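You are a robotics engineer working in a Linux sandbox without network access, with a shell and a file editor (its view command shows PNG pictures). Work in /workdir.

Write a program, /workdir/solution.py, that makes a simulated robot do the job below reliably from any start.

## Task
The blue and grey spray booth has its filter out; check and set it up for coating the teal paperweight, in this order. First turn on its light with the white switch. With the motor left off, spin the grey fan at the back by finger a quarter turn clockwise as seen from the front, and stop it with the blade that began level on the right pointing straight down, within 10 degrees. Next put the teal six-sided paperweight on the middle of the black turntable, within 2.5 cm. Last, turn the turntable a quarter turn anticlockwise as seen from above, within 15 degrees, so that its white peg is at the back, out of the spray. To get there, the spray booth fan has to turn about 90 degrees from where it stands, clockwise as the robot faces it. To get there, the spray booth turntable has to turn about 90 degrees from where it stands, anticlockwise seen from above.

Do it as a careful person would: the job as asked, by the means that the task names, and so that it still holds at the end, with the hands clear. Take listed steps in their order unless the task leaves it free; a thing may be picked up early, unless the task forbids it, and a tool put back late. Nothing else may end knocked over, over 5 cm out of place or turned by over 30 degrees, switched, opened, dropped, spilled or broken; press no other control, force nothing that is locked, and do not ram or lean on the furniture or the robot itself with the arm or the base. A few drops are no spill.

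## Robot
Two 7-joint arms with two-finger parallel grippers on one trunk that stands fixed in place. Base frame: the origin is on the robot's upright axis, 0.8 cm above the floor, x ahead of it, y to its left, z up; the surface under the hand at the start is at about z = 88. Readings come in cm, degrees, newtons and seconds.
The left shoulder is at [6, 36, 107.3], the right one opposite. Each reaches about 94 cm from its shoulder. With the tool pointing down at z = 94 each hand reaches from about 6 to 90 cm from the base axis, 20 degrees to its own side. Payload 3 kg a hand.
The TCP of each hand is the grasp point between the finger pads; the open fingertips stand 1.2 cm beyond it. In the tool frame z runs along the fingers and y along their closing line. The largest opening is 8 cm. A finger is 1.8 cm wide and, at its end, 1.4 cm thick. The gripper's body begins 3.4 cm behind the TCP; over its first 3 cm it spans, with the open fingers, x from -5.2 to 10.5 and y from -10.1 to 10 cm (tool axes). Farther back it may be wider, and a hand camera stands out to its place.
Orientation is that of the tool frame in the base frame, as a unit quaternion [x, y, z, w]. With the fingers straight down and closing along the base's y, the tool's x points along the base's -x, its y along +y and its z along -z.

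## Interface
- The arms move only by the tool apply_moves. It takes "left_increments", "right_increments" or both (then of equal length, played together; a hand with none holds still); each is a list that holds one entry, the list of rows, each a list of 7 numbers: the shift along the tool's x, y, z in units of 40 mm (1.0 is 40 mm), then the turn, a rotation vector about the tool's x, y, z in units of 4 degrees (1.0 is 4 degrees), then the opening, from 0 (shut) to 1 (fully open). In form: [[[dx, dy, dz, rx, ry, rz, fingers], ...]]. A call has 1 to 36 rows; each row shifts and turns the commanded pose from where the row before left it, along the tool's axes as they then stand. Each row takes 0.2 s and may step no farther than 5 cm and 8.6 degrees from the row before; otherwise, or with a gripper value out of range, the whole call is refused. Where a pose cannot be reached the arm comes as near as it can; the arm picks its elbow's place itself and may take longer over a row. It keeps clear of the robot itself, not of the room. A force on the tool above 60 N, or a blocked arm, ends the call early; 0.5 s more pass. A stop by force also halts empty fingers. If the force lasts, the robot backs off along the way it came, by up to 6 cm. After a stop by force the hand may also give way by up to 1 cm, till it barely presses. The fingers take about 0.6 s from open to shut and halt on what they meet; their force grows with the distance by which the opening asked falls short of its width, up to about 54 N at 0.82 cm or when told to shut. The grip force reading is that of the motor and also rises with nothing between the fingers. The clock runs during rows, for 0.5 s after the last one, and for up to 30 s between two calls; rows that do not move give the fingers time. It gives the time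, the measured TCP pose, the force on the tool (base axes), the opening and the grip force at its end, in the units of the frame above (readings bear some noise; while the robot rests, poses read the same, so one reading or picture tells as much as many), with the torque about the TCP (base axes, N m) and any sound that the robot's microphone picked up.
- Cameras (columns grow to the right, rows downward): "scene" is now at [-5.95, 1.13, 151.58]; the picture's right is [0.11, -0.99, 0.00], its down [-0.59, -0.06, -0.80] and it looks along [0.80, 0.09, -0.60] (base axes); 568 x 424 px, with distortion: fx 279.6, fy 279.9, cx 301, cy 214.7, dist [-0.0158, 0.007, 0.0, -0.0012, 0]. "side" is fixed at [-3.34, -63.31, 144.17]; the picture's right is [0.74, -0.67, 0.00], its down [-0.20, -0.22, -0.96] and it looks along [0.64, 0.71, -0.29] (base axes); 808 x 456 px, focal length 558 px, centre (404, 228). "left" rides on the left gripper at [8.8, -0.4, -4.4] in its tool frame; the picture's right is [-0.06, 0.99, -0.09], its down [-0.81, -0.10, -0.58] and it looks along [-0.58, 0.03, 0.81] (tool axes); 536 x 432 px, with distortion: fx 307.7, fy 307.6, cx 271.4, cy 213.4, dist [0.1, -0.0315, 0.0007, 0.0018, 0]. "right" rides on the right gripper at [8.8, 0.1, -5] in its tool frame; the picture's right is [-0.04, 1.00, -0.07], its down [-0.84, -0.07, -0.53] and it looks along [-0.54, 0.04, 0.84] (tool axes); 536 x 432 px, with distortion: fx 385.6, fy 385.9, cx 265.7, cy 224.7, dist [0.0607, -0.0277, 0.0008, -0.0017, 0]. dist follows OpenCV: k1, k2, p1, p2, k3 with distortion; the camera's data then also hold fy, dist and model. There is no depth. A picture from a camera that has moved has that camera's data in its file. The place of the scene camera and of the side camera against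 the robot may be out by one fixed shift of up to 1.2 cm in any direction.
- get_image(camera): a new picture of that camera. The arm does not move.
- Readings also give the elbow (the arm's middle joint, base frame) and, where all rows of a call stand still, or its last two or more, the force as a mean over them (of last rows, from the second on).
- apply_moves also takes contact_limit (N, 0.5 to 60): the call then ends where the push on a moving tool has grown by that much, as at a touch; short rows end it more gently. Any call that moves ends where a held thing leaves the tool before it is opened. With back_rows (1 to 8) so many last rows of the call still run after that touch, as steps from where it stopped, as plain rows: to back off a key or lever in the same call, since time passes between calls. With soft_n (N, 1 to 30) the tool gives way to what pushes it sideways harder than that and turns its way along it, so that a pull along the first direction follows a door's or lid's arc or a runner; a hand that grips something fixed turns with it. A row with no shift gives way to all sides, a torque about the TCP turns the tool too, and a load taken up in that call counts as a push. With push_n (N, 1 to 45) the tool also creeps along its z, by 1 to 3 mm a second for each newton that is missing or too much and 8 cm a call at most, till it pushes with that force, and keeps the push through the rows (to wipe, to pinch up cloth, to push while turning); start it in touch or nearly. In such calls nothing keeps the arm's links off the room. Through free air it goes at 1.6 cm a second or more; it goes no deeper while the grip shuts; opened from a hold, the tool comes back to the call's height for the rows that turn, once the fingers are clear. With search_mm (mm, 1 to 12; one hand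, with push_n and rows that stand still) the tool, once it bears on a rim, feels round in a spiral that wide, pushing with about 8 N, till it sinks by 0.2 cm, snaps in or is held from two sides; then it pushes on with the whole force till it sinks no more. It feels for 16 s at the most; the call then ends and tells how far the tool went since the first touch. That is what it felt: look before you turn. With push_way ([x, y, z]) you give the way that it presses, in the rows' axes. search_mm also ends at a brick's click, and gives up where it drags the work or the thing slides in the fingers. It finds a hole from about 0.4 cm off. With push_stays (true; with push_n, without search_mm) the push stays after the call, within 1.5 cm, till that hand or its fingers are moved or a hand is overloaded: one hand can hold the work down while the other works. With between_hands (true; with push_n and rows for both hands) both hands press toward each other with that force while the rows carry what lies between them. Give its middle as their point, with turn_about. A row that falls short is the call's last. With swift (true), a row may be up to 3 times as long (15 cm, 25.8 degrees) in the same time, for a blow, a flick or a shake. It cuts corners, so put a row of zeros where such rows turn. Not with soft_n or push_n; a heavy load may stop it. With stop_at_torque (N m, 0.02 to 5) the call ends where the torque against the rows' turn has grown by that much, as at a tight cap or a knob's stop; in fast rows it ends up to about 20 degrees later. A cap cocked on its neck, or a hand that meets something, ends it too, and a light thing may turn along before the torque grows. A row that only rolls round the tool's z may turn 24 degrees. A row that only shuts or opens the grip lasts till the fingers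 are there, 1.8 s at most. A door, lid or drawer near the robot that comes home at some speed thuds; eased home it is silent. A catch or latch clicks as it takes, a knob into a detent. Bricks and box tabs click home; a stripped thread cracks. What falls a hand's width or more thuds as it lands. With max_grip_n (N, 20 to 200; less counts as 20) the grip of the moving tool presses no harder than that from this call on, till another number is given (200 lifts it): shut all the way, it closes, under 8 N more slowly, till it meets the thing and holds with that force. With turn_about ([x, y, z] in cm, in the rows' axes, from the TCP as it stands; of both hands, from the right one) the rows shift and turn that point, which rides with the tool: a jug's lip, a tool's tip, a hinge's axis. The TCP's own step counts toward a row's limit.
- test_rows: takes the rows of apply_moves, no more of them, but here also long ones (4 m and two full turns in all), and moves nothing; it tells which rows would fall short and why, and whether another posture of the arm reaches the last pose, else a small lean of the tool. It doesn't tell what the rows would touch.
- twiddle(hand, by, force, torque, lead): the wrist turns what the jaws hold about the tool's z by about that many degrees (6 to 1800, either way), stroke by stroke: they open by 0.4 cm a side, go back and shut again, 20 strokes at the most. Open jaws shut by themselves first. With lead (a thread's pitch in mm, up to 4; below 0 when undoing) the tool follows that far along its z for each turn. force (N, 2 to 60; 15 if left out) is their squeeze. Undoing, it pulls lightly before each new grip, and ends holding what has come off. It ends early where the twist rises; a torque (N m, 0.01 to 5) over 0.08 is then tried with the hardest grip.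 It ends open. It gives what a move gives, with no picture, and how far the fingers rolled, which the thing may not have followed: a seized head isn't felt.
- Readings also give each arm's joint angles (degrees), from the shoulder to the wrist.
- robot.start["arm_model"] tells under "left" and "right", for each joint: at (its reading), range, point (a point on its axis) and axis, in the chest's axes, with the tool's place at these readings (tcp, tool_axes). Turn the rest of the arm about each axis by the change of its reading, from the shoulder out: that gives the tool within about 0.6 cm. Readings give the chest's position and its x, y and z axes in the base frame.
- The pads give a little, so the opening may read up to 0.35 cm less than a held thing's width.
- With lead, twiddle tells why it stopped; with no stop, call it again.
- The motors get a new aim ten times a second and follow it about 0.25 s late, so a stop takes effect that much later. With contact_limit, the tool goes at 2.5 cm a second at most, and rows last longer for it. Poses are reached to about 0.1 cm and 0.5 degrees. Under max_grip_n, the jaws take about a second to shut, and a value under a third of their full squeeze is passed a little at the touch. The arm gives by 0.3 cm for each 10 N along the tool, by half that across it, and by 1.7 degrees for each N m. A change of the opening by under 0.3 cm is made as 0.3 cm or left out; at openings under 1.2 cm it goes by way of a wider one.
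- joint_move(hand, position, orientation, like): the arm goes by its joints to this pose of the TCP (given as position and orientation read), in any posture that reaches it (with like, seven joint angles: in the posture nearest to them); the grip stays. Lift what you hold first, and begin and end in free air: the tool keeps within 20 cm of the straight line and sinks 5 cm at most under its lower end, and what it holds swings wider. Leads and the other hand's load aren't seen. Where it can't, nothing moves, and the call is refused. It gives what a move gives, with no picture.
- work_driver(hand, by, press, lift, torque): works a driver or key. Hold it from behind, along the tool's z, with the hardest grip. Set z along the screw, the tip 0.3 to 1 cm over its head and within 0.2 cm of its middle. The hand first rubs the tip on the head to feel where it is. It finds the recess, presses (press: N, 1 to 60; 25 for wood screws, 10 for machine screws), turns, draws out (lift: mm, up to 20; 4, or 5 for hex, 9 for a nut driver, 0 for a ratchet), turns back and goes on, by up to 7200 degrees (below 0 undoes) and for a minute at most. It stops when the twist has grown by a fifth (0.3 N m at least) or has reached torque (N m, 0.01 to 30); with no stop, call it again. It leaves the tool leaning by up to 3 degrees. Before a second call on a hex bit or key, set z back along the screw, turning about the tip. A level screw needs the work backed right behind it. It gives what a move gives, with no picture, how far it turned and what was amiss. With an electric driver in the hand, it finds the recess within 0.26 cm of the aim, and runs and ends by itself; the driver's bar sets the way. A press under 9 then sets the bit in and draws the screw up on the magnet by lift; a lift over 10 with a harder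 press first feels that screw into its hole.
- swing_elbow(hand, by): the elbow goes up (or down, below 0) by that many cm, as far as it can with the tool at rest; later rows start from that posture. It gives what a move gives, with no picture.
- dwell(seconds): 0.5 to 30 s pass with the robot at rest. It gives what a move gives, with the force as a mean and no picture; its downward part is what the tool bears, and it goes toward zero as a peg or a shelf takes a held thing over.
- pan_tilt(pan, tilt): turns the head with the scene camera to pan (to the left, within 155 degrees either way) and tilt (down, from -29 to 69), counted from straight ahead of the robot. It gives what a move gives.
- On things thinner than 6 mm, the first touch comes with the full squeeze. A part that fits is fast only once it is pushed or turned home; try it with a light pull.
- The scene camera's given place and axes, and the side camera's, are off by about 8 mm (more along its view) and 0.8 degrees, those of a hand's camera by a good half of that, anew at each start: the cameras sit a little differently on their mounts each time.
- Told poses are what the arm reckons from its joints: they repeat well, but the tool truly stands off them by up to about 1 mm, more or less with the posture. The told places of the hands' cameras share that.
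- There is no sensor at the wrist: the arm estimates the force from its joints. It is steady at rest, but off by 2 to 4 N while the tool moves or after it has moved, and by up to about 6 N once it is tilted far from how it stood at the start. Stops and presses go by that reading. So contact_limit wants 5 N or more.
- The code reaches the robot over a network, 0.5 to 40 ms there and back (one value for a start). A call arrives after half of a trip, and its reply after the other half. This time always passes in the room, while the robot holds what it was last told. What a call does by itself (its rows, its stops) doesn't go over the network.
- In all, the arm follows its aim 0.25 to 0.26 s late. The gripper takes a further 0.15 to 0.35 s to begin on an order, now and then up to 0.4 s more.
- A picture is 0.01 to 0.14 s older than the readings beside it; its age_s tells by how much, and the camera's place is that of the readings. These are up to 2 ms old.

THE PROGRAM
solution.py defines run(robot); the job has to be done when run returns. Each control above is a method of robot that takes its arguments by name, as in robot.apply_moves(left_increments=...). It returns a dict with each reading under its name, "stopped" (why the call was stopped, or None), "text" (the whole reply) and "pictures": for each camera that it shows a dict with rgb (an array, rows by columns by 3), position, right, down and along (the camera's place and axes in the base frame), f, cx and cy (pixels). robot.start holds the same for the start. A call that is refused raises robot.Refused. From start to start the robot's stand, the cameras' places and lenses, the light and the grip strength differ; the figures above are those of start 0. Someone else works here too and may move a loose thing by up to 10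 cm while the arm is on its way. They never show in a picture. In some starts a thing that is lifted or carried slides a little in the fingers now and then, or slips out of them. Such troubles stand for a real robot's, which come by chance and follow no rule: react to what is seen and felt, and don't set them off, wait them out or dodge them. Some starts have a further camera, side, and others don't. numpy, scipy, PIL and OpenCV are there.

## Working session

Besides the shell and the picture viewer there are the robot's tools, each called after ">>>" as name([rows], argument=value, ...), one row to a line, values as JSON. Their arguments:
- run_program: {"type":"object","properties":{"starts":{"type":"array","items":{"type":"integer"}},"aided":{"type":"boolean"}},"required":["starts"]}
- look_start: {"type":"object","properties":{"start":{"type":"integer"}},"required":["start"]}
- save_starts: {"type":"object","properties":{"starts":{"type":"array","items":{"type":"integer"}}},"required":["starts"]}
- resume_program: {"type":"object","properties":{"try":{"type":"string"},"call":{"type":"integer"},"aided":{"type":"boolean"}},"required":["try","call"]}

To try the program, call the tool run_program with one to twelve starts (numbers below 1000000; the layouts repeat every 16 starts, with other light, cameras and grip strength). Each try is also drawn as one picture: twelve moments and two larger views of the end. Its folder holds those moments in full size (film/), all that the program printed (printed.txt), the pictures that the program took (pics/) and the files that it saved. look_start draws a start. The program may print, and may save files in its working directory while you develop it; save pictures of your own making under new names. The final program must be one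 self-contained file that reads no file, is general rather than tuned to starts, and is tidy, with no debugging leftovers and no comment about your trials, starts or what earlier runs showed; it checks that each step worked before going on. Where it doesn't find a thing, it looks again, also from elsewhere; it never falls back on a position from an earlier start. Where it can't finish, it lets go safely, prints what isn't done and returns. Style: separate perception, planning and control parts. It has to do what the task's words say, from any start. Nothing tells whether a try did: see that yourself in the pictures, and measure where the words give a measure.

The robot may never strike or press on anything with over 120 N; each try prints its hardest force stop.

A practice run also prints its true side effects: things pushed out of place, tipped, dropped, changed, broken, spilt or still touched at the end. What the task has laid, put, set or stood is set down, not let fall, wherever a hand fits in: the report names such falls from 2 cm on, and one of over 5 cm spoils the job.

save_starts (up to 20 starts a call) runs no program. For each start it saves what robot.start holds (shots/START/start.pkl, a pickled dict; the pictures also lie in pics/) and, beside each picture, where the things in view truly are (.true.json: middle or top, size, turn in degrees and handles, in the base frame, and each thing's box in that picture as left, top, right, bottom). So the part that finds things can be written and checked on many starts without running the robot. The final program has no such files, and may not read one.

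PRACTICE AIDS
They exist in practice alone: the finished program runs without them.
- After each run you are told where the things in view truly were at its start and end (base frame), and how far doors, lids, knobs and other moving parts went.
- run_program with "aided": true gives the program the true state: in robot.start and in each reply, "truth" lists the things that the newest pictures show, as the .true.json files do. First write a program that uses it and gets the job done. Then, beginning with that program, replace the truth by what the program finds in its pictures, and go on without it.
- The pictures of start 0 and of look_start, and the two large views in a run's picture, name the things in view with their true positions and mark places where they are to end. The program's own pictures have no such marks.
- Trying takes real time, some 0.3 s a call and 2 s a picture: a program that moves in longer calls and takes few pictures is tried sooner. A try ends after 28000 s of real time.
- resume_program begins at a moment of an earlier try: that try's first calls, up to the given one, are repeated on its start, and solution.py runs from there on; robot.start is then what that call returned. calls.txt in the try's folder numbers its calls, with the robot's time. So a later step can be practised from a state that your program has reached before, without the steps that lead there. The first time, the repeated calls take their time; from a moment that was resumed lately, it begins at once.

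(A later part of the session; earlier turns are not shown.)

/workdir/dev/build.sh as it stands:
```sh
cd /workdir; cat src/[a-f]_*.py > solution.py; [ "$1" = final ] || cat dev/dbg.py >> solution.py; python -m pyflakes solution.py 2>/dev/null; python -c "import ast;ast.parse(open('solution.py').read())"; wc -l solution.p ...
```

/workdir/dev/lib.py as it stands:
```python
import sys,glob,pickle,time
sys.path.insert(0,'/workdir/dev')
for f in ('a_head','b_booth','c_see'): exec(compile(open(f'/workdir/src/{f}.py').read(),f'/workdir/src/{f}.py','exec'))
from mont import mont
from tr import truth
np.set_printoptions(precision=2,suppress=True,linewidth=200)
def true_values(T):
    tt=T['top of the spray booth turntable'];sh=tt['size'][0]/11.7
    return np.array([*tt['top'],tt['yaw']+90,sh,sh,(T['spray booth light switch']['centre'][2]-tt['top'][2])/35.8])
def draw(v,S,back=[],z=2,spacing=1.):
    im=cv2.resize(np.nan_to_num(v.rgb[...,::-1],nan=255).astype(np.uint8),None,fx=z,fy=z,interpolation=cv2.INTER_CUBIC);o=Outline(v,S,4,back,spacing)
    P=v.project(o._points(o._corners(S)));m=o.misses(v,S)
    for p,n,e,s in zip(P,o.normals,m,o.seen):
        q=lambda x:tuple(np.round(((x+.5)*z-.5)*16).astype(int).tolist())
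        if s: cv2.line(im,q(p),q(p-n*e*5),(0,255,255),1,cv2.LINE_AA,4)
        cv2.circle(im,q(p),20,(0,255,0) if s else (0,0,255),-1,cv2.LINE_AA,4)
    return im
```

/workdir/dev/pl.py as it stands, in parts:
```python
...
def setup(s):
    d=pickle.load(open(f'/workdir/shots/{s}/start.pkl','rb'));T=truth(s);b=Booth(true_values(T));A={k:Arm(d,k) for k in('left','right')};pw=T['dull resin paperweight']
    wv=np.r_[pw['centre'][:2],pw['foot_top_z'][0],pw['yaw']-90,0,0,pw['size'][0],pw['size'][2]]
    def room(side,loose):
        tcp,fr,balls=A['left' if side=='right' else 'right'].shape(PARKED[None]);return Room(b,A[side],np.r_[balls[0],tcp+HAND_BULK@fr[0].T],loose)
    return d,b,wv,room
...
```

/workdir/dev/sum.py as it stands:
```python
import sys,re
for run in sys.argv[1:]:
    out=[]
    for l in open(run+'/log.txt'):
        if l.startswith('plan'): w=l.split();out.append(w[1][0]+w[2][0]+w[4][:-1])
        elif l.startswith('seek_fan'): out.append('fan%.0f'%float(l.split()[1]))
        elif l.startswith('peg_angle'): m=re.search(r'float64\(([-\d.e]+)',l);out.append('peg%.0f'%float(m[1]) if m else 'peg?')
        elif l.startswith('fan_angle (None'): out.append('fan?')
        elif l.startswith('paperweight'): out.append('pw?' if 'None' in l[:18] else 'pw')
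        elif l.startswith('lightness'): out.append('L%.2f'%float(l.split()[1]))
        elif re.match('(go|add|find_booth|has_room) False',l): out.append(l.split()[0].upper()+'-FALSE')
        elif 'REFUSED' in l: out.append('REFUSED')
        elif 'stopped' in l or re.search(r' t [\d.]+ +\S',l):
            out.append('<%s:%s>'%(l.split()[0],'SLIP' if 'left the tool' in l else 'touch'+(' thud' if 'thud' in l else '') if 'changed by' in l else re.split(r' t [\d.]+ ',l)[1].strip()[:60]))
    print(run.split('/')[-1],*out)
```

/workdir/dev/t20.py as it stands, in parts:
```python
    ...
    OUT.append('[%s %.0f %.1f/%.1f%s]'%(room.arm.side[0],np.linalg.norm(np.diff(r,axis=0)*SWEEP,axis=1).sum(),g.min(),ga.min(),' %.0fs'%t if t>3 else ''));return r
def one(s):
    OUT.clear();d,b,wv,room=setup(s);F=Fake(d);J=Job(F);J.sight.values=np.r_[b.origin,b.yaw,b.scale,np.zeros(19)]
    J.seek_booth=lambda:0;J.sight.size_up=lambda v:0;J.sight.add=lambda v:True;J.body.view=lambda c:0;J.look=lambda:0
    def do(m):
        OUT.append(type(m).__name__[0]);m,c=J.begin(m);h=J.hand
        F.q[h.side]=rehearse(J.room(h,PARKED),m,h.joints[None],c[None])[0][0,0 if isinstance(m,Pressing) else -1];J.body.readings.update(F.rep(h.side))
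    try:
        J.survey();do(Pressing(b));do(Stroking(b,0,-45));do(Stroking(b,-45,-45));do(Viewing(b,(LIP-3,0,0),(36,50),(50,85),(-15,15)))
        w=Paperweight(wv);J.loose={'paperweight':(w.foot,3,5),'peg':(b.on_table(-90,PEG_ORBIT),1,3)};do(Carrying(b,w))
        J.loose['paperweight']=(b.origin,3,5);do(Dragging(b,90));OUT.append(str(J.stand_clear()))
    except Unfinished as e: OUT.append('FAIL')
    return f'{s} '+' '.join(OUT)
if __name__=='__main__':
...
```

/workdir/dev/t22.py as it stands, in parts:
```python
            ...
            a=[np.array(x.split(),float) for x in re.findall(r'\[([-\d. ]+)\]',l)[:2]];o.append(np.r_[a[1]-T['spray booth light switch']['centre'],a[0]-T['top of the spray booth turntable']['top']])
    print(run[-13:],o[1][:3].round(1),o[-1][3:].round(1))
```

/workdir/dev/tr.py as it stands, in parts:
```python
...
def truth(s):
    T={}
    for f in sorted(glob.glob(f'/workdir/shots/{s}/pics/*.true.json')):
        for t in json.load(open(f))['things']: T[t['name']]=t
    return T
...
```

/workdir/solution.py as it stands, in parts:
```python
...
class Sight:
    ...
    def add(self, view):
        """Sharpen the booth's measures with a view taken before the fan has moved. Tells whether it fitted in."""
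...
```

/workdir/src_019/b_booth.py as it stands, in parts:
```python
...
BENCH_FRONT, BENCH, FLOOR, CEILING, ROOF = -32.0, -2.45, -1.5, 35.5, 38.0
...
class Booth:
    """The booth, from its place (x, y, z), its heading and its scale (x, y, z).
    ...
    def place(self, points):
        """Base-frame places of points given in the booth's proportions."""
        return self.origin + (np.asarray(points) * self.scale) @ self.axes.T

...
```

>>> run_program(starts=[1018,1050,1046,1041,1052,1043,1047,1054])

```text
start 1018: the program ran to its end; ended at 197 s after 108 calls; force stops 0; side effects: none; picture: runs/019_start1018/film.png
truly, at the start (base frame, cm): spray booth light switch middle [48.7, -23.5, 109.6], turned to -0.0 degrees (shut 0.0, open 24.0); spray booth fan middle [74.7, -4.0, 93.5], turned to -0.0 degrees (shut 0.0, open 360.0); dull resin paperweight middle [31.6, -7.8, 78.4], turned 96.0 degrees; top of the spray booth turntable top [53.6, -6.3, 78.6], turned -84.0 degrees; spray booth turntable middle [53.6, -6.4, 78.2], turned to 0.0 degrees (shut 0.0, open 360.0); spray booth fan switch middle [48.2, -19.0, 109.6], turned to -0.0 degrees (shut 0.0, open 24.0); can of clear sealer button middle [46.2, 23.2, 92.3], slid to -0.0 (shut 0.0, open 0.3)
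truly, at the end (base frame, cm): spray booth light switch middle [48.7, -23.5, 109.7], turned to 24.0 degrees (shut 0.0, open 24.0); spray booth fan middle [74.7, -4.0, 93.5], turned to 88.2 degrees (shut 0.0, open 360.0); dull resin paperweight middle [53.6, -6.4, 80.5], turned -153.0 degrees; top of the spray booth turntable top [53.6, -6.3, 78.6], turned 2.0 degrees; spray booth turntable middle [53.7, -6.3, 78.2], turned to 86.1 degrees (shut 0.0, open 360.0); travel tumbler middle [70.0, 56.7, 141.4], turned -6.0 degrees; travel tumbler middle [68.0, 67.8, 141.4], turned -9.0 degrees
truly, parts that move: spray booth light switch turns from 0 (shut) to 24 (open) degrees: -0 at the start, -0 to 24 on the way, 24 at the end; spray booth fan turns from 0 (shut) to 360 (open) degrees: -0 at the start, -0 to 88.2 on the way, 88.2 at the end; spray booth turntable turns from 0 (shut) to 360 (open) degrees: 0 at the start, -0.7 to 86.2 on the way, 86.1 at the end; spray booth fan switch turns from 0 (shut) to 24 (open) degrees: -0 at the start, -0 to -0 on the way, -0 at the end; can of clear sealer button slides from 0 (shut) to 3 (open) mm: -0 at the start, -0 to -0 on the way, -0 at the end; can of gold spray paint button slides from 0 (shut) to 3 (open) mm: -0 at the start, -0 to -0 on the way, -0 at the end; mug press clamp slides from 0 (shut) to 19 (open) mm: -0 at the start, -0 to -0 on the way, -0 at the end; machine counter acrylics drawer slides from 0 (shut) to 368 (open) mm: 0 at the start, 0 to 0 on the way, 0 at the end

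start 1050: the program ran to its end; ended at 243 s after 127 calls; force stops 0; side effects: none; picture: runs/019_start1050/film.png
truly, at the start (base frame, cm): spray booth light switch middle [48.7, -23.5, 109.6], turned to -0.0 degrees (shut 0.0, open 24.0); spray booth fan middle [74.7, -4.0, 93.5], turned to -0.0 degrees (shut 0.0, open 360.0); dull resin paperweight middle [31.6, -7.8, 78.4], turned 96.0 degrees; top of the spray booth turntable top [53.6, -6.3, 78.6], turned -84.0 degrees; spray booth turntable middle [53.6, -6.4, 78.2], turned to 0.0 degrees (shut 0.0, open 360.0); spray booth fan switch middle [48.2, -19.0, 109.6], turned to -0.0 degrees (shut 0.0, open 24.0); can of clear sealer button middle [46.3, 23.2, 92.3], slid to -0.0 (shut 0.0, open 0.3); can of gold spray paint button middle [29.9, 19.8, 92.3], slid to -0.0 (shut 0.0, open 0.3)
truly, at the end (base frame, cm): spray booth light switch middle [48.7, -23.5, 109.7], turned to 24.0 degrees (shut 0.0, open 24.0); spray booth fan middle [74.7, -4.0, 93.5], turned to 90.1 degrees (shut 0.0, open 360.0); dull resin paperweight middle [53.6, -6.5, 80.5], turned -163.0 degrees; top of the spray booth turntable top [53.6, -6.3, 78.6], turned 7.0 degrees; spray booth turntable middle [53.7, -6.3, 78.2], turned to 90.2 degrees (shut 0.0, open 360.0); travel tumbler middle [70.0, 56.7, 141.4], turned -6.0 degrees; travel tumbler middle [68.0, 67.8, 141.4], turned -9.0 degrees
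truly, parts that move: spray booth light switch turns from 0 (shut) to 24 (open) degrees: -0 at the start, -0 to 24 on the way, 24 at the end; spray booth fan turns from 0 (shut) to 360 (open) degrees: -0 at the start, -0 to 90.1 on the way, 90.1 at the end; spray booth turntable turns from 0 (shut) to 360 (open) degrees: 0 at the start, 0 to 90.3 on the way, 90.2 at the end; spray booth fan switch turns from 0 (shut) to 24 (open) degrees: -0 at the start, -0 to -0 on the way, -0 at the end; can of clear sealer button slides from 0 (shut) to 3 (open) mm: -0 at the start, -0 to -0 on the way, -0 at the end; can of gold spray paint button slides from 0 (shut) to 3 (open) mm: -0 at the start, -0 to -0 on the way, -0 at the end; machine counter acrylics drawer slides from 0 (shut) to 368 (open) mm: 0 at the start, 0 to 0 on the way, 0 at the end; mug press clamp slides from 0 (shut) to 19 (open) mm: -0 at the start, -0 to -0 on the way, -0 at the end

start 1046: the program ran to its end; ended at 234 s after 134 calls; force stops 0; side effects: none; picture: runs/019_start1046/film.png
truly, at the start (base frame, cm): spray booth light switch middle [48.7, -31.9, 108.9], turned to -0.0 degrees (shut 0.0, open 24.0); spray booth fan middle [74.6, -12.0, 92.8], turned to -0.0 degrees (shut 0.0, open 360.0); dull resin paperweight middle [31.3, -16.4, 78.0], turned 97.0 degrees; top of the spray booth turntable top [53.4, -14.6, 78.0], turned -83.0 degrees; spray booth turntable middle [53.4, -14.7, 77.6], turned to 0.0 degrees (shut 0.0, open 360.0); spray booth fan switch middle [48.1, -27.4, 108.9], turned to -0.0 degrees (shut 0.0, open 24.0); roll of masking tape middle [77.5, 7.2, 155.5], turned -83.0 degrees; can of clear sealer button middle [42.6, 18.0, 91.6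], slid to -0.0 (shut 0.0, open 0.3)
truly, at the end (base frame, cm): spray booth light switch middle [48.7, -31.9, 109.0], turned to 24.0 degrees (shut 0.0, open 24.0); spray booth fan middle [74.6, -12.0, 92.8], turned to 91.1 degrees (shut 0.0, open 360.0); dull resin paperweight middle [53.5, -14.7, 80.1], turned -132.0 degrees; top of the spray booth turntable top [53.4, -14.6, 78.0], turned 5.0 degrees; spray booth turntable middle [53.5, -14.6, 77.6], turned to 87.8 degrees (shut 0.0, open 360.0); travel tumbler middle [69.1, 49.0, 140.7], turned -6.0 degrees; travel tumbler middle [67.0, 60.1, 140.7], turned -8.0 degrees; gift box middle [68.3, 53.2, 162.9], turned -85.0 degrees; travel tumbler middle [67.0, 68.9, 140.7], turned -168.0 degrees; gift box middle [66.9, 64.0, 162.9], turned -87.0 degrees
truly, parts that move: spray booth light switch turns from 0 (shut) to 24 (open) degrees: -0 at the start, -0 to 24 on the way, 24 at the end; spray booth fan turns from 0 (shut) to 360 (open) degrees: -0 at the start, -0 to 91.1 on the way, 91.1 at the end; spray booth turntable turns from 0 (shut) to 360 (open) degrees: 0 at the start, 0 to 87.8 on the way, 87.8 at the end; spray booth fan switch turns from 0 (shut) to 24 (open) degrees: -0 at the start, -0 to -0 on the way, -0 at the end; can of clear sealer button slides from 0 (shut) to 3 (open) mm: -0 at the start, -0 to -0 on the way, -0 at the end; can of gold spray paint button slides from 0 (shut) to 3 (open) mm: -0 at the start, -0 to -0 on the way, -0 at the end; machine counter acrylics drawer slides from 0 (shut) to 370 (open) mm: 0 at the start, 0 to 0 on the way, 0 at the end; mug press clamp slides from 0 (shut) to 19 (open) mm: -0 at the start, -0 to -0 on the way, -0 at the end

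start 1041: the program ran to its end; ended at 201 s after 110 calls; force stops 0; side effects: none; picture: runs/019_start1041/film.png
truly, at the start (base frame, cm): spray booth light switch middle [47.8, -25.1, 114.3], turned to -0.0 degrees (shut 0.0, open 24.0); spray booth fan middle [77.3, -10.7, 97.6], turned to 0.0 degrees (shut 0.0, open 360.0); dull resin paperweight middle [33.9, -6.2, 82.1], turned 85.0 degrees; top of the spray booth turntable top [56.0, -8.9, 82.1], turned -95.0 degrees; spray booth turntable middle [56.0, -9.0, 81.7], turned to 0.0 degrees (shut 0.0, open 360.0); spray booth fan switch middle [48.2, -20.4, 114.3], turned to -0.0 degrees (shut 0.0, open 24.0); can of gold spray paint button middle [39.3, 21.7, 96.3], slid to -0.0 (shut 0.0, open 0.3); can of clear sealer button middle [53.8, 17.2, 96.3], slid to -0.0 (shut 0.0, open 0.3)
truly, at the end (base frame, cm): spray booth light switch middle [47.8, -25.1, 114.5], turned to 24.0 degrees (shut 0.0, open 24.0); spray booth fan middle [77.3, -10.7, 97.6], turned to 88.5 degrees (shut 0.0, open 360.0); dull resin paperweight middle [56.0, -8.8, 84.3], turned 177.0 degrees; top of the spray booth turntable top [56.0, -8.9, 82.1], turned -5.0 degrees; spray booth turntable middle [56.1, -8.9, 81.7], turned to 89.8 degrees (shut 0.0, open 360.0); spray booth fan switch middle [48.2, -20.4, 114.3], turned to -0.0 degrees (shut 0.0, open 24.0)
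truly, parts that move: spray booth light switch turns from 0 (shut) to 24 (open) degrees: -0 at the start, -0 to 24 on the way, 24 at the end; spray booth fan turns from 0 (shut) to 360 (open) degrees: 0 at the start, 0 to 88.5 on the way, 88.5 at the end; spray booth turntable turns from 0 (shut) to 360 (open) degrees: 0 at the start, 0 to 89.8 on the way, 89.8 at the end; spray booth fan switch turns from 0 (shut) to 24 (open) degrees: -0 at the start, -0 to -0 on the way, -0 at the end; can of gold spray paint button slides from 0 (shut) to 3 (open) mm: -0 at the start, -0 to -0 on the way, -0 at the end; can of clear sealer button slides from 0 (shut) to 3 (open) mm: -0 at the start, -0 to -0 on the way, -0 at the end; machine counter acrylics drawer slides from 0 (shut) to 372 (open) mm: 0 at the start, 0 to 0 on the way, 0 at the end; mug press clamp slides from 0 (shut) to 19 (open) mm: -0 at the start, -0 to -0 on the way, -0 at the end

start 1052: the program ran to its end; ended at 186 s after 93 calls; force stops 0; side effects: none; picture: runs/019_start1052/film.png
truly, at the start (base frame, cm): spray booth light switch middle [58.9, -26.0, 139.7], turned to -0.0 degrees (shut 0.0, open 24.0); spray booth fan middle [93.3, -10.6, 119.3], turned to 0.0 degrees (shut 0.0, open 360.0); dull resin paperweight middle [43.6, -3.9, 100.4], turned 83.0 degrees; top of the spray booth turntable top [68.9, -7.8, 100.5], turned -97.0 degrees; spray booth turntable middle [68.9, -8.0, 100.0], turned to 0.0 degrees (shut 0.0, open 360.0); spray booth fan switch middle [59.5, -20.7, 139.7], turned to -0.0 degrees (shut 0.0, open 24.0); can of gold spray paint button middle [51.8, 27.8, 117.8], slid to -0.0 (shut 0.0, open 0.3)
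truly, at the end (base frame, cm): spray booth light switch middle [58.9, -26.0, 139.9], turned to 24.0 degrees (shut 0.0, open 24.0); spray booth fan middle [93.3, -10.6, 119.3], turned to 90.7 degrees (shut 0.0, open 360.0); dull resin paperweight middle [69.0, -7.8, 103.1], turned -149.0 degrees; top of the spray booth turntable top [68.9, -7.8, 100.5], turned -7.0 degrees; spray booth turntable middle [69.0, -7.9, 100.0], turned to 89.9 degrees (shut 0.0, open 360.0); spray booth fan switch middle [59.5, -20.7, 139.7], turned to -0.0 degrees (shut 0.0, open 24.0); can of gold spray paint button middle [51.8, 27.8, 117.8], slid to -0.0 (shut 0.0, open 0.3)
truly, parts that move: spray booth light switch turns from 0 (shut) to 24 (open) degrees: -0 at the start, -0 to 24 on the way, 24 at the end; spray booth fan turns from 0 (shut) to 360 (open) degrees: 0 at the start, 0 to 90.7 on the way, 90.7 at the end; spray booth turntable turns from 0 (shut) to 360 (open) degrees: 0 at the start, -0.1 to 90.1 on the way, 89.9 at the end; spray booth fan switch turns from 0 (shut) to 24 (open) degrees: -0 at the start, -0 to -0 on the way, -0 at the end; can of gold spray paint button slides from 0 (shut) to 3 (open) mm: -0 at the start, -0 to -0 on the way, -0 at the end; can of clear sealer button slides from 0 (shut) to 3 (open) mm: -0 at the start, -0 to -0 on the way, -0 at the end; machine counter acrylics drawer slides from 0 (shut) to 427 (open) mm: 0 at the start, 0 to 0 on the way, 0 at the end

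start 1043: the program ran to its end; ended at 194 s after 99 calls; force stops 0; side effects: none; picture: runs/019_start1043/film.png
truly, at the start (base frame, cm): spray booth light switch middle [60.2, -29.6, 119.2], turned to -0.0 degrees (shut 0.0, open 24.0); spray booth fan middle [88.0, -11.4, 101.7], turned to 0.0 degrees (shut 0.0, open 360.0); dull resin paperweight middle [43.7, -12.4, 85.5], turned 93.0 degrees; top of the spray booth turntable top [66.3, -12.4, 85.6], turned -87.0 degrees; spray booth turntable middle [66.3, -12.5, 85.2], turned to 0.0 degrees (shut 0.0, open 360.0); spray booth fan switch middle [60.0, -24.9, 119.2], turned to -0.0 degrees (shut 0.0, open 24.0)
truly, at the end (base frame, cm): spray booth light switch middle [60.2, -29.6, 119.3], turned to 24.0 degrees (shut 0.0, open 24.0); spray booth fan middle [88.0, -11.4, 101.7], turned to 87.6 degrees (shut 0.0, open 360.0); dull resin paperweight middle [66.3, -12.3, 87.8], turned -140.0 degrees; top of the spray booth turntable top [66.3, -12.4, 85.6], turned 2.0 degrees; spray booth turntable middle [66.4, -12.4, 85.2], turned to 89.1 degrees (shut 0.0, open 360.0)
truly, parts that move: spray booth light switch turns from 0 (shut) to 24 (open) degrees: -0 at the start, -0 to 24 on the way, 24 at the end; spray booth fan turns from 0 (shut) to 360 (open) degrees: 0 at the start, 0 to 87.6 on the way, 87.6 at the end; spray booth turntable turns from 0 (shut) to 360 (open) degrees: 0 at the start, 0 to 89.1 on the way, 89.1 at the end; spray booth fan switch turns from 0 (shut) to 24 (open) degrees: -0 at the start, -0 to -0 on the way, -0 at the end; can of gold spray paint button slides from 0 (shut) to 3 (open) mm: -0 at the start, -0 to -0 on the way, -0 at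 the end; can of clear sealer button slides from 0 (shut) to 3 (open) mm: -0 at the start, -0 to -0 on the way, -0 at the end; mug press clamp slides from 0 (shut) to 19 (open) mm: -0 at the start, -0 to -0 on the way, -0 at the end; machine counter acrylics drawer slides from 0 (shut) to 377 (open) mm: 0 at the start, 0 to 0 on the way, 0 at the end

start 1047: the program ran to its end; ended at 199 s after 100 calls; force stops 0; side effects: none; picture: runs/019_start1047/film.png
truly, at the start (base frame, cm): spray booth light switch middle [56.3, -15.7, 120.2], turned to -0.0 degrees (shut 0.0, open 24.0); spray booth fan middle [85.5, 5.6, 102.7], turned to -0.0 degrees (shut 0.0, open 360.0); dull resin paperweight middle [37.4, 2.1, 86.3], turned 95.0 degrees; top of the spray booth turntable top [62.0, 3.4, 86.5], turned -85.0 degrees; spray booth turntable middle [62.0, 3.3, 86.1], turned to 0.0 degrees (shut 0.0, open 360.0); spray booth fan switch middle [55.8, -10.6, 120.2], turned to -0.0 degrees (shut 0.0, open 24.0); can of clear sealer button middle [51.3, 37.1, 101.4], slid to -0.0 (shut 0.0, open 0.3); can of gold spray paint button middle [38.3, 34.3, 101.4], slid to -0.0 (shut 0.0, open 0.3)
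truly, at the end (base frame, cm): spray booth light switch middle [56.3, -15.7, 120.3], turned to 24.0 degrees (shut 0.0, open 24.0); spray booth fan middle [85.5, 5.6, 102.7], turned to 90.8 degrees (shut 0.0, open 360.0); dull resin paperweight middle [62.1, 3.2, 88.6], turned -140.0 degrees; top of the spray booth turntable top [62.0, 3.4, 86.5], turned 2.0 degrees; spray booth turntable middle [62.1, 3.4, 86.1], turned to 86.4 degrees (shut 0.0, open 360.0)
truly, parts that move: spray booth light switch turns from 0 (shut) to 24 (open) degrees: -0 at the start, -0 to 24 on the way, 24 at the end; spray booth fan turns from 0 (shut) to 360 (open) degrees: -0 at the start, -0 to 90.8 on the way, 90.8 at the end; spray booth turntable turns from 0 (shut) to 360 (open) degrees: 0 at the start, -0.7 to 86.5 on the way, 86.4 at the end; spray booth fan switch turns from 0 (shut) to 24 (open) degrees: -0 at the start, -0 to -0 on the way, -0 at the end; can of clear sealer button slides from 0 (shut) to 3 (open) mm: -0 at the start, -0 to -0 on the way, -0 at the end; can of gold spray paint button slides from 0 (shut) to 3 (open) mm: -0 at the start, -0 to -0 on the way, -0 at the end; machine counter acrylics drawer slides from 0 (shut) to 410 (open) mm: 0 at the start, 0 to 0 on the way, 0 at the end; machine counter clay drawer slides from 0 (shut) to 410 (open) mm: 0 at the start, 0 to 0 on the way, 0 at the end

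start 1054: the program ran to its end; ended at 185 s after 91 calls; force stops 0; side effects: none; picture: runs/019_start1054/film.png
truly, at the start (base frame, cm): spray booth light switch middle [66.5, -32.3, 122.7], turned to -0.0 degrees (shut 0.0, open 24.0); spray booth fan middle [93.6, -13.9, 104.6], turned to -0.0 degrees (shut 0.0, open 360.0); dull resin paperweight middle [50.0, -15.7, 87.7], turned 94.0 degrees; top of the spray booth turntable top [72.3, -15.2, 87.9], turned -86.0 degrees; spray booth turntable middle [72.3, -15.3, 87.5], turned to 0.0 degrees (shut 0.0, open 360.0); can of gold spray paint button middle [50.5, 13.2, 103.3], slid to -0.0 (shut 0.0, open 0.3); spray booth fan switch middle [66.2, -27.7, 122.7], turned to -0.0 degrees (shut 0.0, open 24.0); can of clear sealer button middle [68.8, 10.0, 103.3], slid to -0.0 (shut 0.0, open 0.3)
truly, at the end (base frame, cm): spray booth light switch middle [66.5, -32.3, 122.9], turned to 24.0 degrees (shut 0.0, open 24.0); spray booth fan middle [93.6, -13.9, 104.6], turned to 89.3 degrees (shut 0.0, open 360.0); dull resin paperweight middle [72.3, -15.2, 90.1], turned -140.0 degrees; top of the spray booth turntable top [72.3, -15.2, 87.9], turned 1.0 degrees; spray booth turntable middle [72.4, -15.2, 87.5], turned to 88.0 degrees (shut 0.0, open 360.0)
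truly, parts that move: spray booth light switch turns from 0 (shut) to 24 (open) degrees: -0 at the start, -0 to 24 on the way, 24 at the end; spray booth fan turns from 0 (shut) to 360 (open) degrees: -0 at the start, -0 to 89.3 on the way, 89.3 at the end; spray booth turntable turns from 0 (shut) to 360 (open) degrees: 0 at the start, -0.9 to 88.1 on the way, 88 at the end; can of gold spray paint button slides from 0 (shut) to 3 (open) mm: -0 at the start, -0 to -0 on the way, -0 at the end; spray booth fan switch turns from 0 (shut) to 24 (open) degrees: -0 at the start, -0 to -0 on the way, -0 at the end; can of clear sealer button slides from 0 (shut) to 3 (open) mm: -0 at the start, -0 to -0 on the way, -0 at the end; mug press clamp slides from 0 (shut) to 19 (open) mm: -0 at the start, -0 to -0 on the way, -0 at the end; mug press power switch turns from 0 (shut) to 24 (open) degrees: -0 at the start, -0 to -0 on the way, -0 at the end
```

```bash
cd /workdir && python dev/sum.py runs/019* | cut -c1-300; cd dev; sed -i 's/o\[1\]\[:3\]/o[-2][:3]/' t22.py; python t22.py ../runs/019* | paste - -; cat ../runs/01[89]*/log.txt | grep " jm " | grep -o "dev [0-9.]*" | awk '{print int($2)}' | sort -n | uniq -c | paste -s
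```

```text
019_start1018 Vl6.6 Vr3.2 Vr4.0 Pr2.0 <42:touch> L0.38 L-0.11 fan0 Sr0.5 Sl0.5 fan-43 Sr0.6 Sl0.7 fan-88 pw? Vr4.0 pw peg-89 Cr1.7 pw pw <88:touch> pw peg-89 Dr1.8 <96:touch> pw peg-3
019_start1041 Vl6.9 Vr4.0 Vr4.0 Pr2.0 <35:touch> L0.32 L-0.05 fan-0 Sr0.6 Sl0.8 fan-46 Sl1.1 fan-89 pw? Vl4.0 pw peg? Vl4.0 peg-90 Cl2.0 pw pw <90:touch> pw peg-90 Dl1.9 <98:touch> pw peg-1
019_start1043 Vl7.0 Vr4.0 Vr4.0 Pr2.0 <32:touch> L0.00 L0.01 <36:touch> L0.38 L0.01 fan-0 Sr0.8 Sl0.3 fan-44 Sr1.2 fan-88 pw? Vr4.0 pw peg-89 Cr2.0 pw pw <79:touch> pw peg-90 Dr1.7 <87:touch> pw peg-1
019_start1046 Vl6.6 Vr1.7 Vr4.0 Pr2.0 <41:touch> L0.38 L-0.11 fan0 Sr0.4 Sl0.7 fan-47 Sl0.7 Sr0.1 fan-91 pw? Vl4.0 pw peg? Vl4.0 peg-89 Cl1.1 Cr1.8 pw pw <112:touch> pw peg-89 Dr1.9 <121:touch> pw peg-2
019_start1047 Vl7.0 Vr4.0 Vr4.0 Pr2.0 <32:touch> L0.01 L-0.00 <36:touch> L0.39 L-0.00 fan-0 Sr0.8 Sl0.9 fan-44 Sr1.2 fan-91 pw? Vr4.0 pw peg-89 Cr2.0 pw pw <81:touch> pw peg-89 Dr2.0 <89:touch> pw peg-2
019_start1050 Vl6.6 Vr3.3 Vr4.0 Pr2.0 <40:touch> L-0.02 L-0.02 <44:touch> L0.42 L-0.02 fan-0 Sr0.5 Sl0.8 fan-48 Sl0.7 Sr0.4 fan-90 pw? Vl4.0 pw peg? Vl4.0 peg-87 Cl1.4 Cr1.5 pw pw <100:touch> pw peg-89 Dl1.7 <109:touch> pw peg-7 Dl2.0 <116:touch> pw peg0
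019_start1052 Vl7.0 Vr4.0 Vr4.0 Pr1.9 <30:touch> L-0.09 L-0.10 <34:touch> L0.32 L-0.10 fan-0 Sr1.3 fan-41 Sr1.3 fan-91 pw? Vr4.0 pw peg-91 Cr2.0 pw pw <75:touch> pw peg-91 Dr2.0 <83:touch> pw peg-2
019_start1054 Vl7.0 Vr4.0 Vr4.0 Pr2.0 <29:touch> L0.32 L-0.04 fan-0 Sr1.0 Sl-9.1 fan-44 Sr1.1 fan-89 pw? Vr4.0 pw peg-89 Cr2.0 pw pw <71:touch> pw peg-90 Dr1.8 <80:touch> pw peg-1
019_start1018 [ 0.1 -0.1  0.2] [-0.1 -0.1  0.1]	019_start1041 [ 0.3 -0.   0.2] [0.1 0.  0. ]
019_start1043 [0.1 0.  0.1] [0.  0.1 0. ]	019_start1046 [ 0.  -0.1  0.1] [-0.   0.  -0.1]
019_start1047 [-0.  -0.1  0.1] [-0.1 -0.2  0.1]	019_start1050 [0. 0. 0.] [-0.1  0.   0. ]
019_start1052 [ 0.3 -0.1  0.2] [ 0.  -0.1 -0. ]	019_start1054 [ 0.1 -0.   0.2] [-0.1 -0.1  0.1]
    879 0	     71 1	      4 2	      1 3	      1 9
```

```bash
cd /workdir; grep -B3 -A3 "dev 9\.\|dev 3\." runs/01[89]*/log.txt | cut -c6-200; cd dev; sed -e 's/OUT.clear();d,b,wv,room=setup(s);/OUT.clear();d,b,wv=rnd(s);/' -e "s/return f'{s} '+' '.join(OUT)/return f'{s} {b.origin.round()} {b.yaw:.0f} {b.scale[1:]} '+' '.join(o for o in OUT if o[0]!='[' or 's]' in o or min(map(float,o[:-1].split()[2].split('\/')))<1)/" -e "s/OUT.append(type(m).__name__\[0\]);m,c=J.begin(m);h=J.hand/m,c=J.begin(m);h=J.hand;OUT.append(type(m).__name__[0]+h.side[0]+'%.1f'%rehearse(J.room(h,PARKED,m.moving),m,h.joints[None],c[None])[1].min())/" t20.py > t24.py; python - <<'E'
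s=open('t24.py').read()
s=s.replace("def one(s):",'''BASE=[true_values(truth(k)) for k in range(16)]
def rnd(i):
    r=np.random.default_rng(i);sz=r.uniform(.85,1.1);sh=np.clip(sz*r.uniform(.97,1.12),.92,1.1)
    v=np.array([r.uniform(51,75),r.uniform(-20,6),90.7*sz+r.uniform(-1,1),r.uniform(-8,8),sh,sh,sz])
    k=np.linalg.norm((np.array(BASE)-v)[:,:3]*[.3,.2,1],axis=1).argmin();b=Booth(v)
    return setup(k)[0],b,np.r_[b.place([-23.3,.9,BENCH]),b.yaw,0,0,5.05*v[4],4.6*v[6]]
def one(s):''')
open('t24.py','w').write(s)
E
export OMP_NUM_THREADS=1; timeout 575 python t24.py 0 36 | cut -c1-200
```

```text
018_start1030/log.txt-    23 jm left [-19. -35.  -0.  90.  -0. 120.   0.] dev 0.3cm t 34.3  
018_start1030/log.txt-go True (17.7s)
018_start1030/log.txt-    24 jm right [-17. -38.   2. 103. -26.  94.  16.] dev 0.2cm t 35.7  
018_start1030/log.txt:    25 jm right [ 16. -41.  -9. 114. -68.  82.  39.] dev 9.6cm t 37.4  
018_start1030/log.txt-    26 jm right [ 12. -42.  -2. 121. -82.  64.  45.] dev 0.2cm t 38.6  
018_start1030/log.txt-    27 jm right [  9. -43.   3. 127. -95.  44.  52.] dev 0.1cm t 39.8  
018_start1030/log.txt-    28 jm right [   6.  -44.    9.  134. -109.   26.   59.] dev 0.3cm t 40.9  

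018_start1034/log.txt-go True (8.3s)
018_start1034/log.txt-    7 mv left [48.42, 2.56, 128.25] [33. -2.  5. 90.  0. 92. 38.] F [-0.2, 1.0, -0.2] op 0.0 t 11.6  
018_start1034/log.txt-    8 jm left [ 39.  -0.  13. 100. -15. 104.  49.] dev 2.0cm t 13.0  
018_start1034/log.txt:    9 jm left [ 45.   1.  19. 110. -29. 115.  60.] dev 3.9cm t 14.8  
018_start1034/log.txt-    10 jm left [  5.  13.  64. 114. -38. 111.  62.] dev 0.8cm t 16.8  
018_start1034/log.txt-    11 jm left [ -8.  23.  82. 118. -46. 106.  64.] dev 2.0cm t 18.0  
018_start1034/log.txt-    12 jm left [-21.  36. 101. 122. -56. 102.  68.] dev 1.8cm t 19.3  
0 [ 52. -20.  92.] 7 [1.02 1.01] Pr2.0 Sr0.9 Sr0.8 Vr4.0 Cr1.5 Dr2.0 True
1 [54.  5. 88.] -1 [1.09 0.98] Pr2.0 Sr1.2 Sr1.0 Vr4.0 Cr1.7 Dr2.0 True
2 [ 71. -18.  83.] 4 [0.93 0.92] Pr2.0 Sr0.5 Sr0.9 Vr4.0 Cr2.0 Dr1.5 True
3 [70. -5. 78.] -1 [0.92 0.87] Pr2.0 Sr1.0 Sr1.2 Vr4.0 Cr2.0 Dr1.5 True
4 [ 74. -18.  99.] -2 [1.1  1.09] Pr2.0 Sr1.3 Sr1.2 Vr4.0 Cr2.0 Dr2.0 True
5 [ 63. -13.  94.] -2 [1.1  1.05] Pr2.0 Sr1.2 Sr1.3 Vr4.0 Cr2.0 Dr2.0 True
6 [ 60. -10.  90.] 2 [1.01 0.98] Pr2.0 Sr1.1 Sr1.3 Vr4.0 Cr2.0 Dr2.0 True
7 [ 70. -14.  91.] 6 [1.1  1.01] Pr2.0 Sr1.2 [r 17 0.9/4.9] Sr1.1 Vr4.0 Cr2.0 Dr2.0 True
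8 [59.  1. 85.] -2 [1.04 0.93] Pr2.0 Sr1.0 Sr1.3 Vr4.0 Cr2.0 Dr2.0 True
9 [65.  0. 97.] 7 [1.08 1.07] Pr2.0 Sr1.3 Sr1.3 Vr4.0 Cr2.0 Dr2.0 True
10 [ 71. -16.  99.] -6 [1.09 1.09] Pr2.0 Sr1.3 Sr1.3 Vr4.0 Cr2.0 Dr2.0 True
11 [ 65. -19.  79.] 7 [0.92 0.88] Pr2.0 Sr0.7 Sr0.7 Vr4.0 Cr2.0 Dr1.5 True
12 [ 56. -15.  82.] -4 [1.01 0.91] Pr2.0 Sr0.8 Sl1.2 Vl4.0 Cl1.5 Dl2.0 True
13 [ 70. -13.  96.] 7 [1.1  1.07] Pr2.0 Sr1.3 Sr1.3 Vr4.0 Cr2.0 Dr2.0 True
14 [68.  2. 96.] 1 [1.08 1.06] Pr2.0 Sr1.3 Sr1.3 Vr4.0 Cr2.0 Dr2.0 True
15 [ 59. -19.  93.] -6 [1.1  1.02] Pr2.0 Sr1.2 Sr1.2 Vr4.0 Cr2.0 Dr2.0 True
16 [ 53. -11.  90.] -8 [1.03 0.99] Pr2.0 Sr1.0 Sr1.2 Vr4.0 Cr2.0 Dr2.0 True
17 [ 64. -10.  96.] -2 [1.06 1.06] Pr2.0 Sr1.3 Sr1.3 Vr4.0 Cr2.0 Dr2.0 True
18 [ 58. -18.  87.] 1 [1.02 0.95] Pr2.0 [r 100 0.8/5.1] Sr0.7 [r 35 0.9/1.5] Sr0.8 Vr4.0 Cr2.0 Dr2.0 True
19 [ 58. -18.  86.] 3 [1.06 0.96] Pr2.0 [r 165 0.8/4.8] Sr0.7 Sr1.0 Vr4.0 Cr2.0 Dr2.0 True
20 [54. -6. 83.] -7 [0.96 0.92] Pr2.0 Sr0.8 Sr0.9 Vr4.0 Cr2.0 Dr1.7 True
21 [ 68. -18.  95.] 8 [1.1  1.05] Pr2.0 Sr1.3 Sr1.2 Vr4.0 Cr2.0 Dr2.0 True
22 [53. -3. 85.] 8 [0.94 0.94] Pr2.0 Sr0.9 Sr1.0 Vr4.0 Cr2.0 Dr1.7 True
23 [ 54. -17.  93.] 6 [1.09 1.02] Pr2.0 Sr0.9 Sr1.3 Vr4.0 Cr1.9 Dr2.0 True
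24 [65. -7. 85.] 1 [0.96 0.93] Pr2.0 Sr0.8 Sr1.1 Vr4.0 Cr2.0 Dr1.8 True
25 [ 56. -10.  80.] -5 [0.92 0.89] Pr2.0 Sr0.7 Sr0.7 [r 73 0.9/5.6] Vr4.0 Cr2.0 Dr1.5 True
26 [53. -1. 89.] 1 [0.98 0.97] Pr2.0 Sr0.9 Sr1.2 Vr4.0 Cr2.0 Dr1.8 True
27 [ 54. -12.  94.] 5 [1.04 1.02] Pr2.0 Sr1.1 Sr1.1 Vr4.0 Cr2.0 Dr2.0 True
28 [ 69. -19.  96.] -3 [1.1  1.06] Pr2.0 Sr1.3 Sr1.3 Vr4.0 Cr2.0 Dr2.0 True
29 [ 63. -13.  77.] -8 [0.92 0.86] Pr2.0 Sr0.7 Sr0.9 [r 68 0.6/4.1] Vr4.0 Cr2.0 Dr1.5 True
30 [53. -5. 83.] 6 [0.94 0.91] Pr2.0 Sl0.9 Sl1.0 Vl4.0 Cl1.9 Dl1.6 True
31 [67. -8. 98.] -7 [1.05 1.08] Pr2.0 Sr1.3 Sr1.3 Vr4.0 Cr2.0 Dr2.0 True
32 [ 60. -12.  81.] 8 [0.94 0.89] Pr2.0 Sr0.8 Sl0.9 Vl4.0 Cl1.5 Dl1.6 True
33 [ 73. -13.  87.] -2 [1.01 0.96] Pr2.0 Sr1.1 Sr1.3 Vr4.0 Cr2.0 Dr2.0 True
34 [57. -3. 77.] 5 [0.94 0.85] Pr2.0 Sl0.9 Sl1.0 Vl4.0 Cl1.5 Dl1.6 True
35 [73.  5. 84.] -8 [0.97 0.93] Pr2.0 Sl0.7 Sl0.9 Vl4.0 Cl2.0 Dl1.8 True
```

```bash
cd /workdir && sh dev/build.sh final && python - <<'E'
import ast,re,collections
s=open('solution.py').read();t=ast.parse(s)
names=set()
for n in ast.walk(t):
    if isinstance(n,(ast.FunctionDef,ast.ClassDef)): names.add(n.name)
    elif isinstance(n,ast.Name) and isinstance(n.ctx,ast.Store): names.add(n.id)
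    elif isinstance(n,ast.Attribute) and isinstance(n.ctx,ast.Store): names.add(n.attr)
    elif isinstance(n,ast.alias): names.add(n.asname or n.name)
    elif isinstance(n,ast.arg): names.add(n.arg)
c=collections.Counter(re.findall(r'\w+',s));print('used once:',[n for n in names if c[n]<2])
print([l for l in s.split('\n') if re.search(r'\bopen\(|pickle|print\(|\blog\(|trial|\bstart \d',l)])
E
tail -16 solution.py
```

```text
1377 solution.py
used once: ['run']
['    red, green, blue = np.moveaxis(np.log(np.add(colours, 10.0)), -1, 0)', '        def misses(trial):', '            return np.concatenate([outline.misses(*scene) for outline, scene in zip(outlines, scenes(trial))])', '        print(f"Not done: {\', \'.join(steps)} ({trouble}).")', '        print("Not done: drawing the hand back to its side.")']
                       push_n=push, push_way=(-UP @ hand.aim[1]).tolist())
        hand.shift(10 * UP)


def run(robot):
    job = Job(robot)
    steps = {"turning on the light": job.switch_light_on, "turning the fan": job.turn_fan,
             "placing the paperweight": job.place_paperweight, "turning the turntable": job.turn_table}
    try:
        for name in list(steps):
            steps[name]()
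            del steps[name]
    except (Unfinished, robot.Refused) as trouble:
        print(f"Not done: {', '.join(steps)} ({trouble}).")
    if not job.stand_clear():
        print("Not done: drawing the hand back to its side.")
```

```bash
cd /workdir && sed -i 's/def misses(trial):/def misses(varied):/; s/scenes(trial))/scenes(varied))/' src/c_see.py && sh dev/build.sh final && cp solution.py solution_final_020.py && rm -rf src_020 && cp -r src src_020
```

```text
1377 solution.py
```

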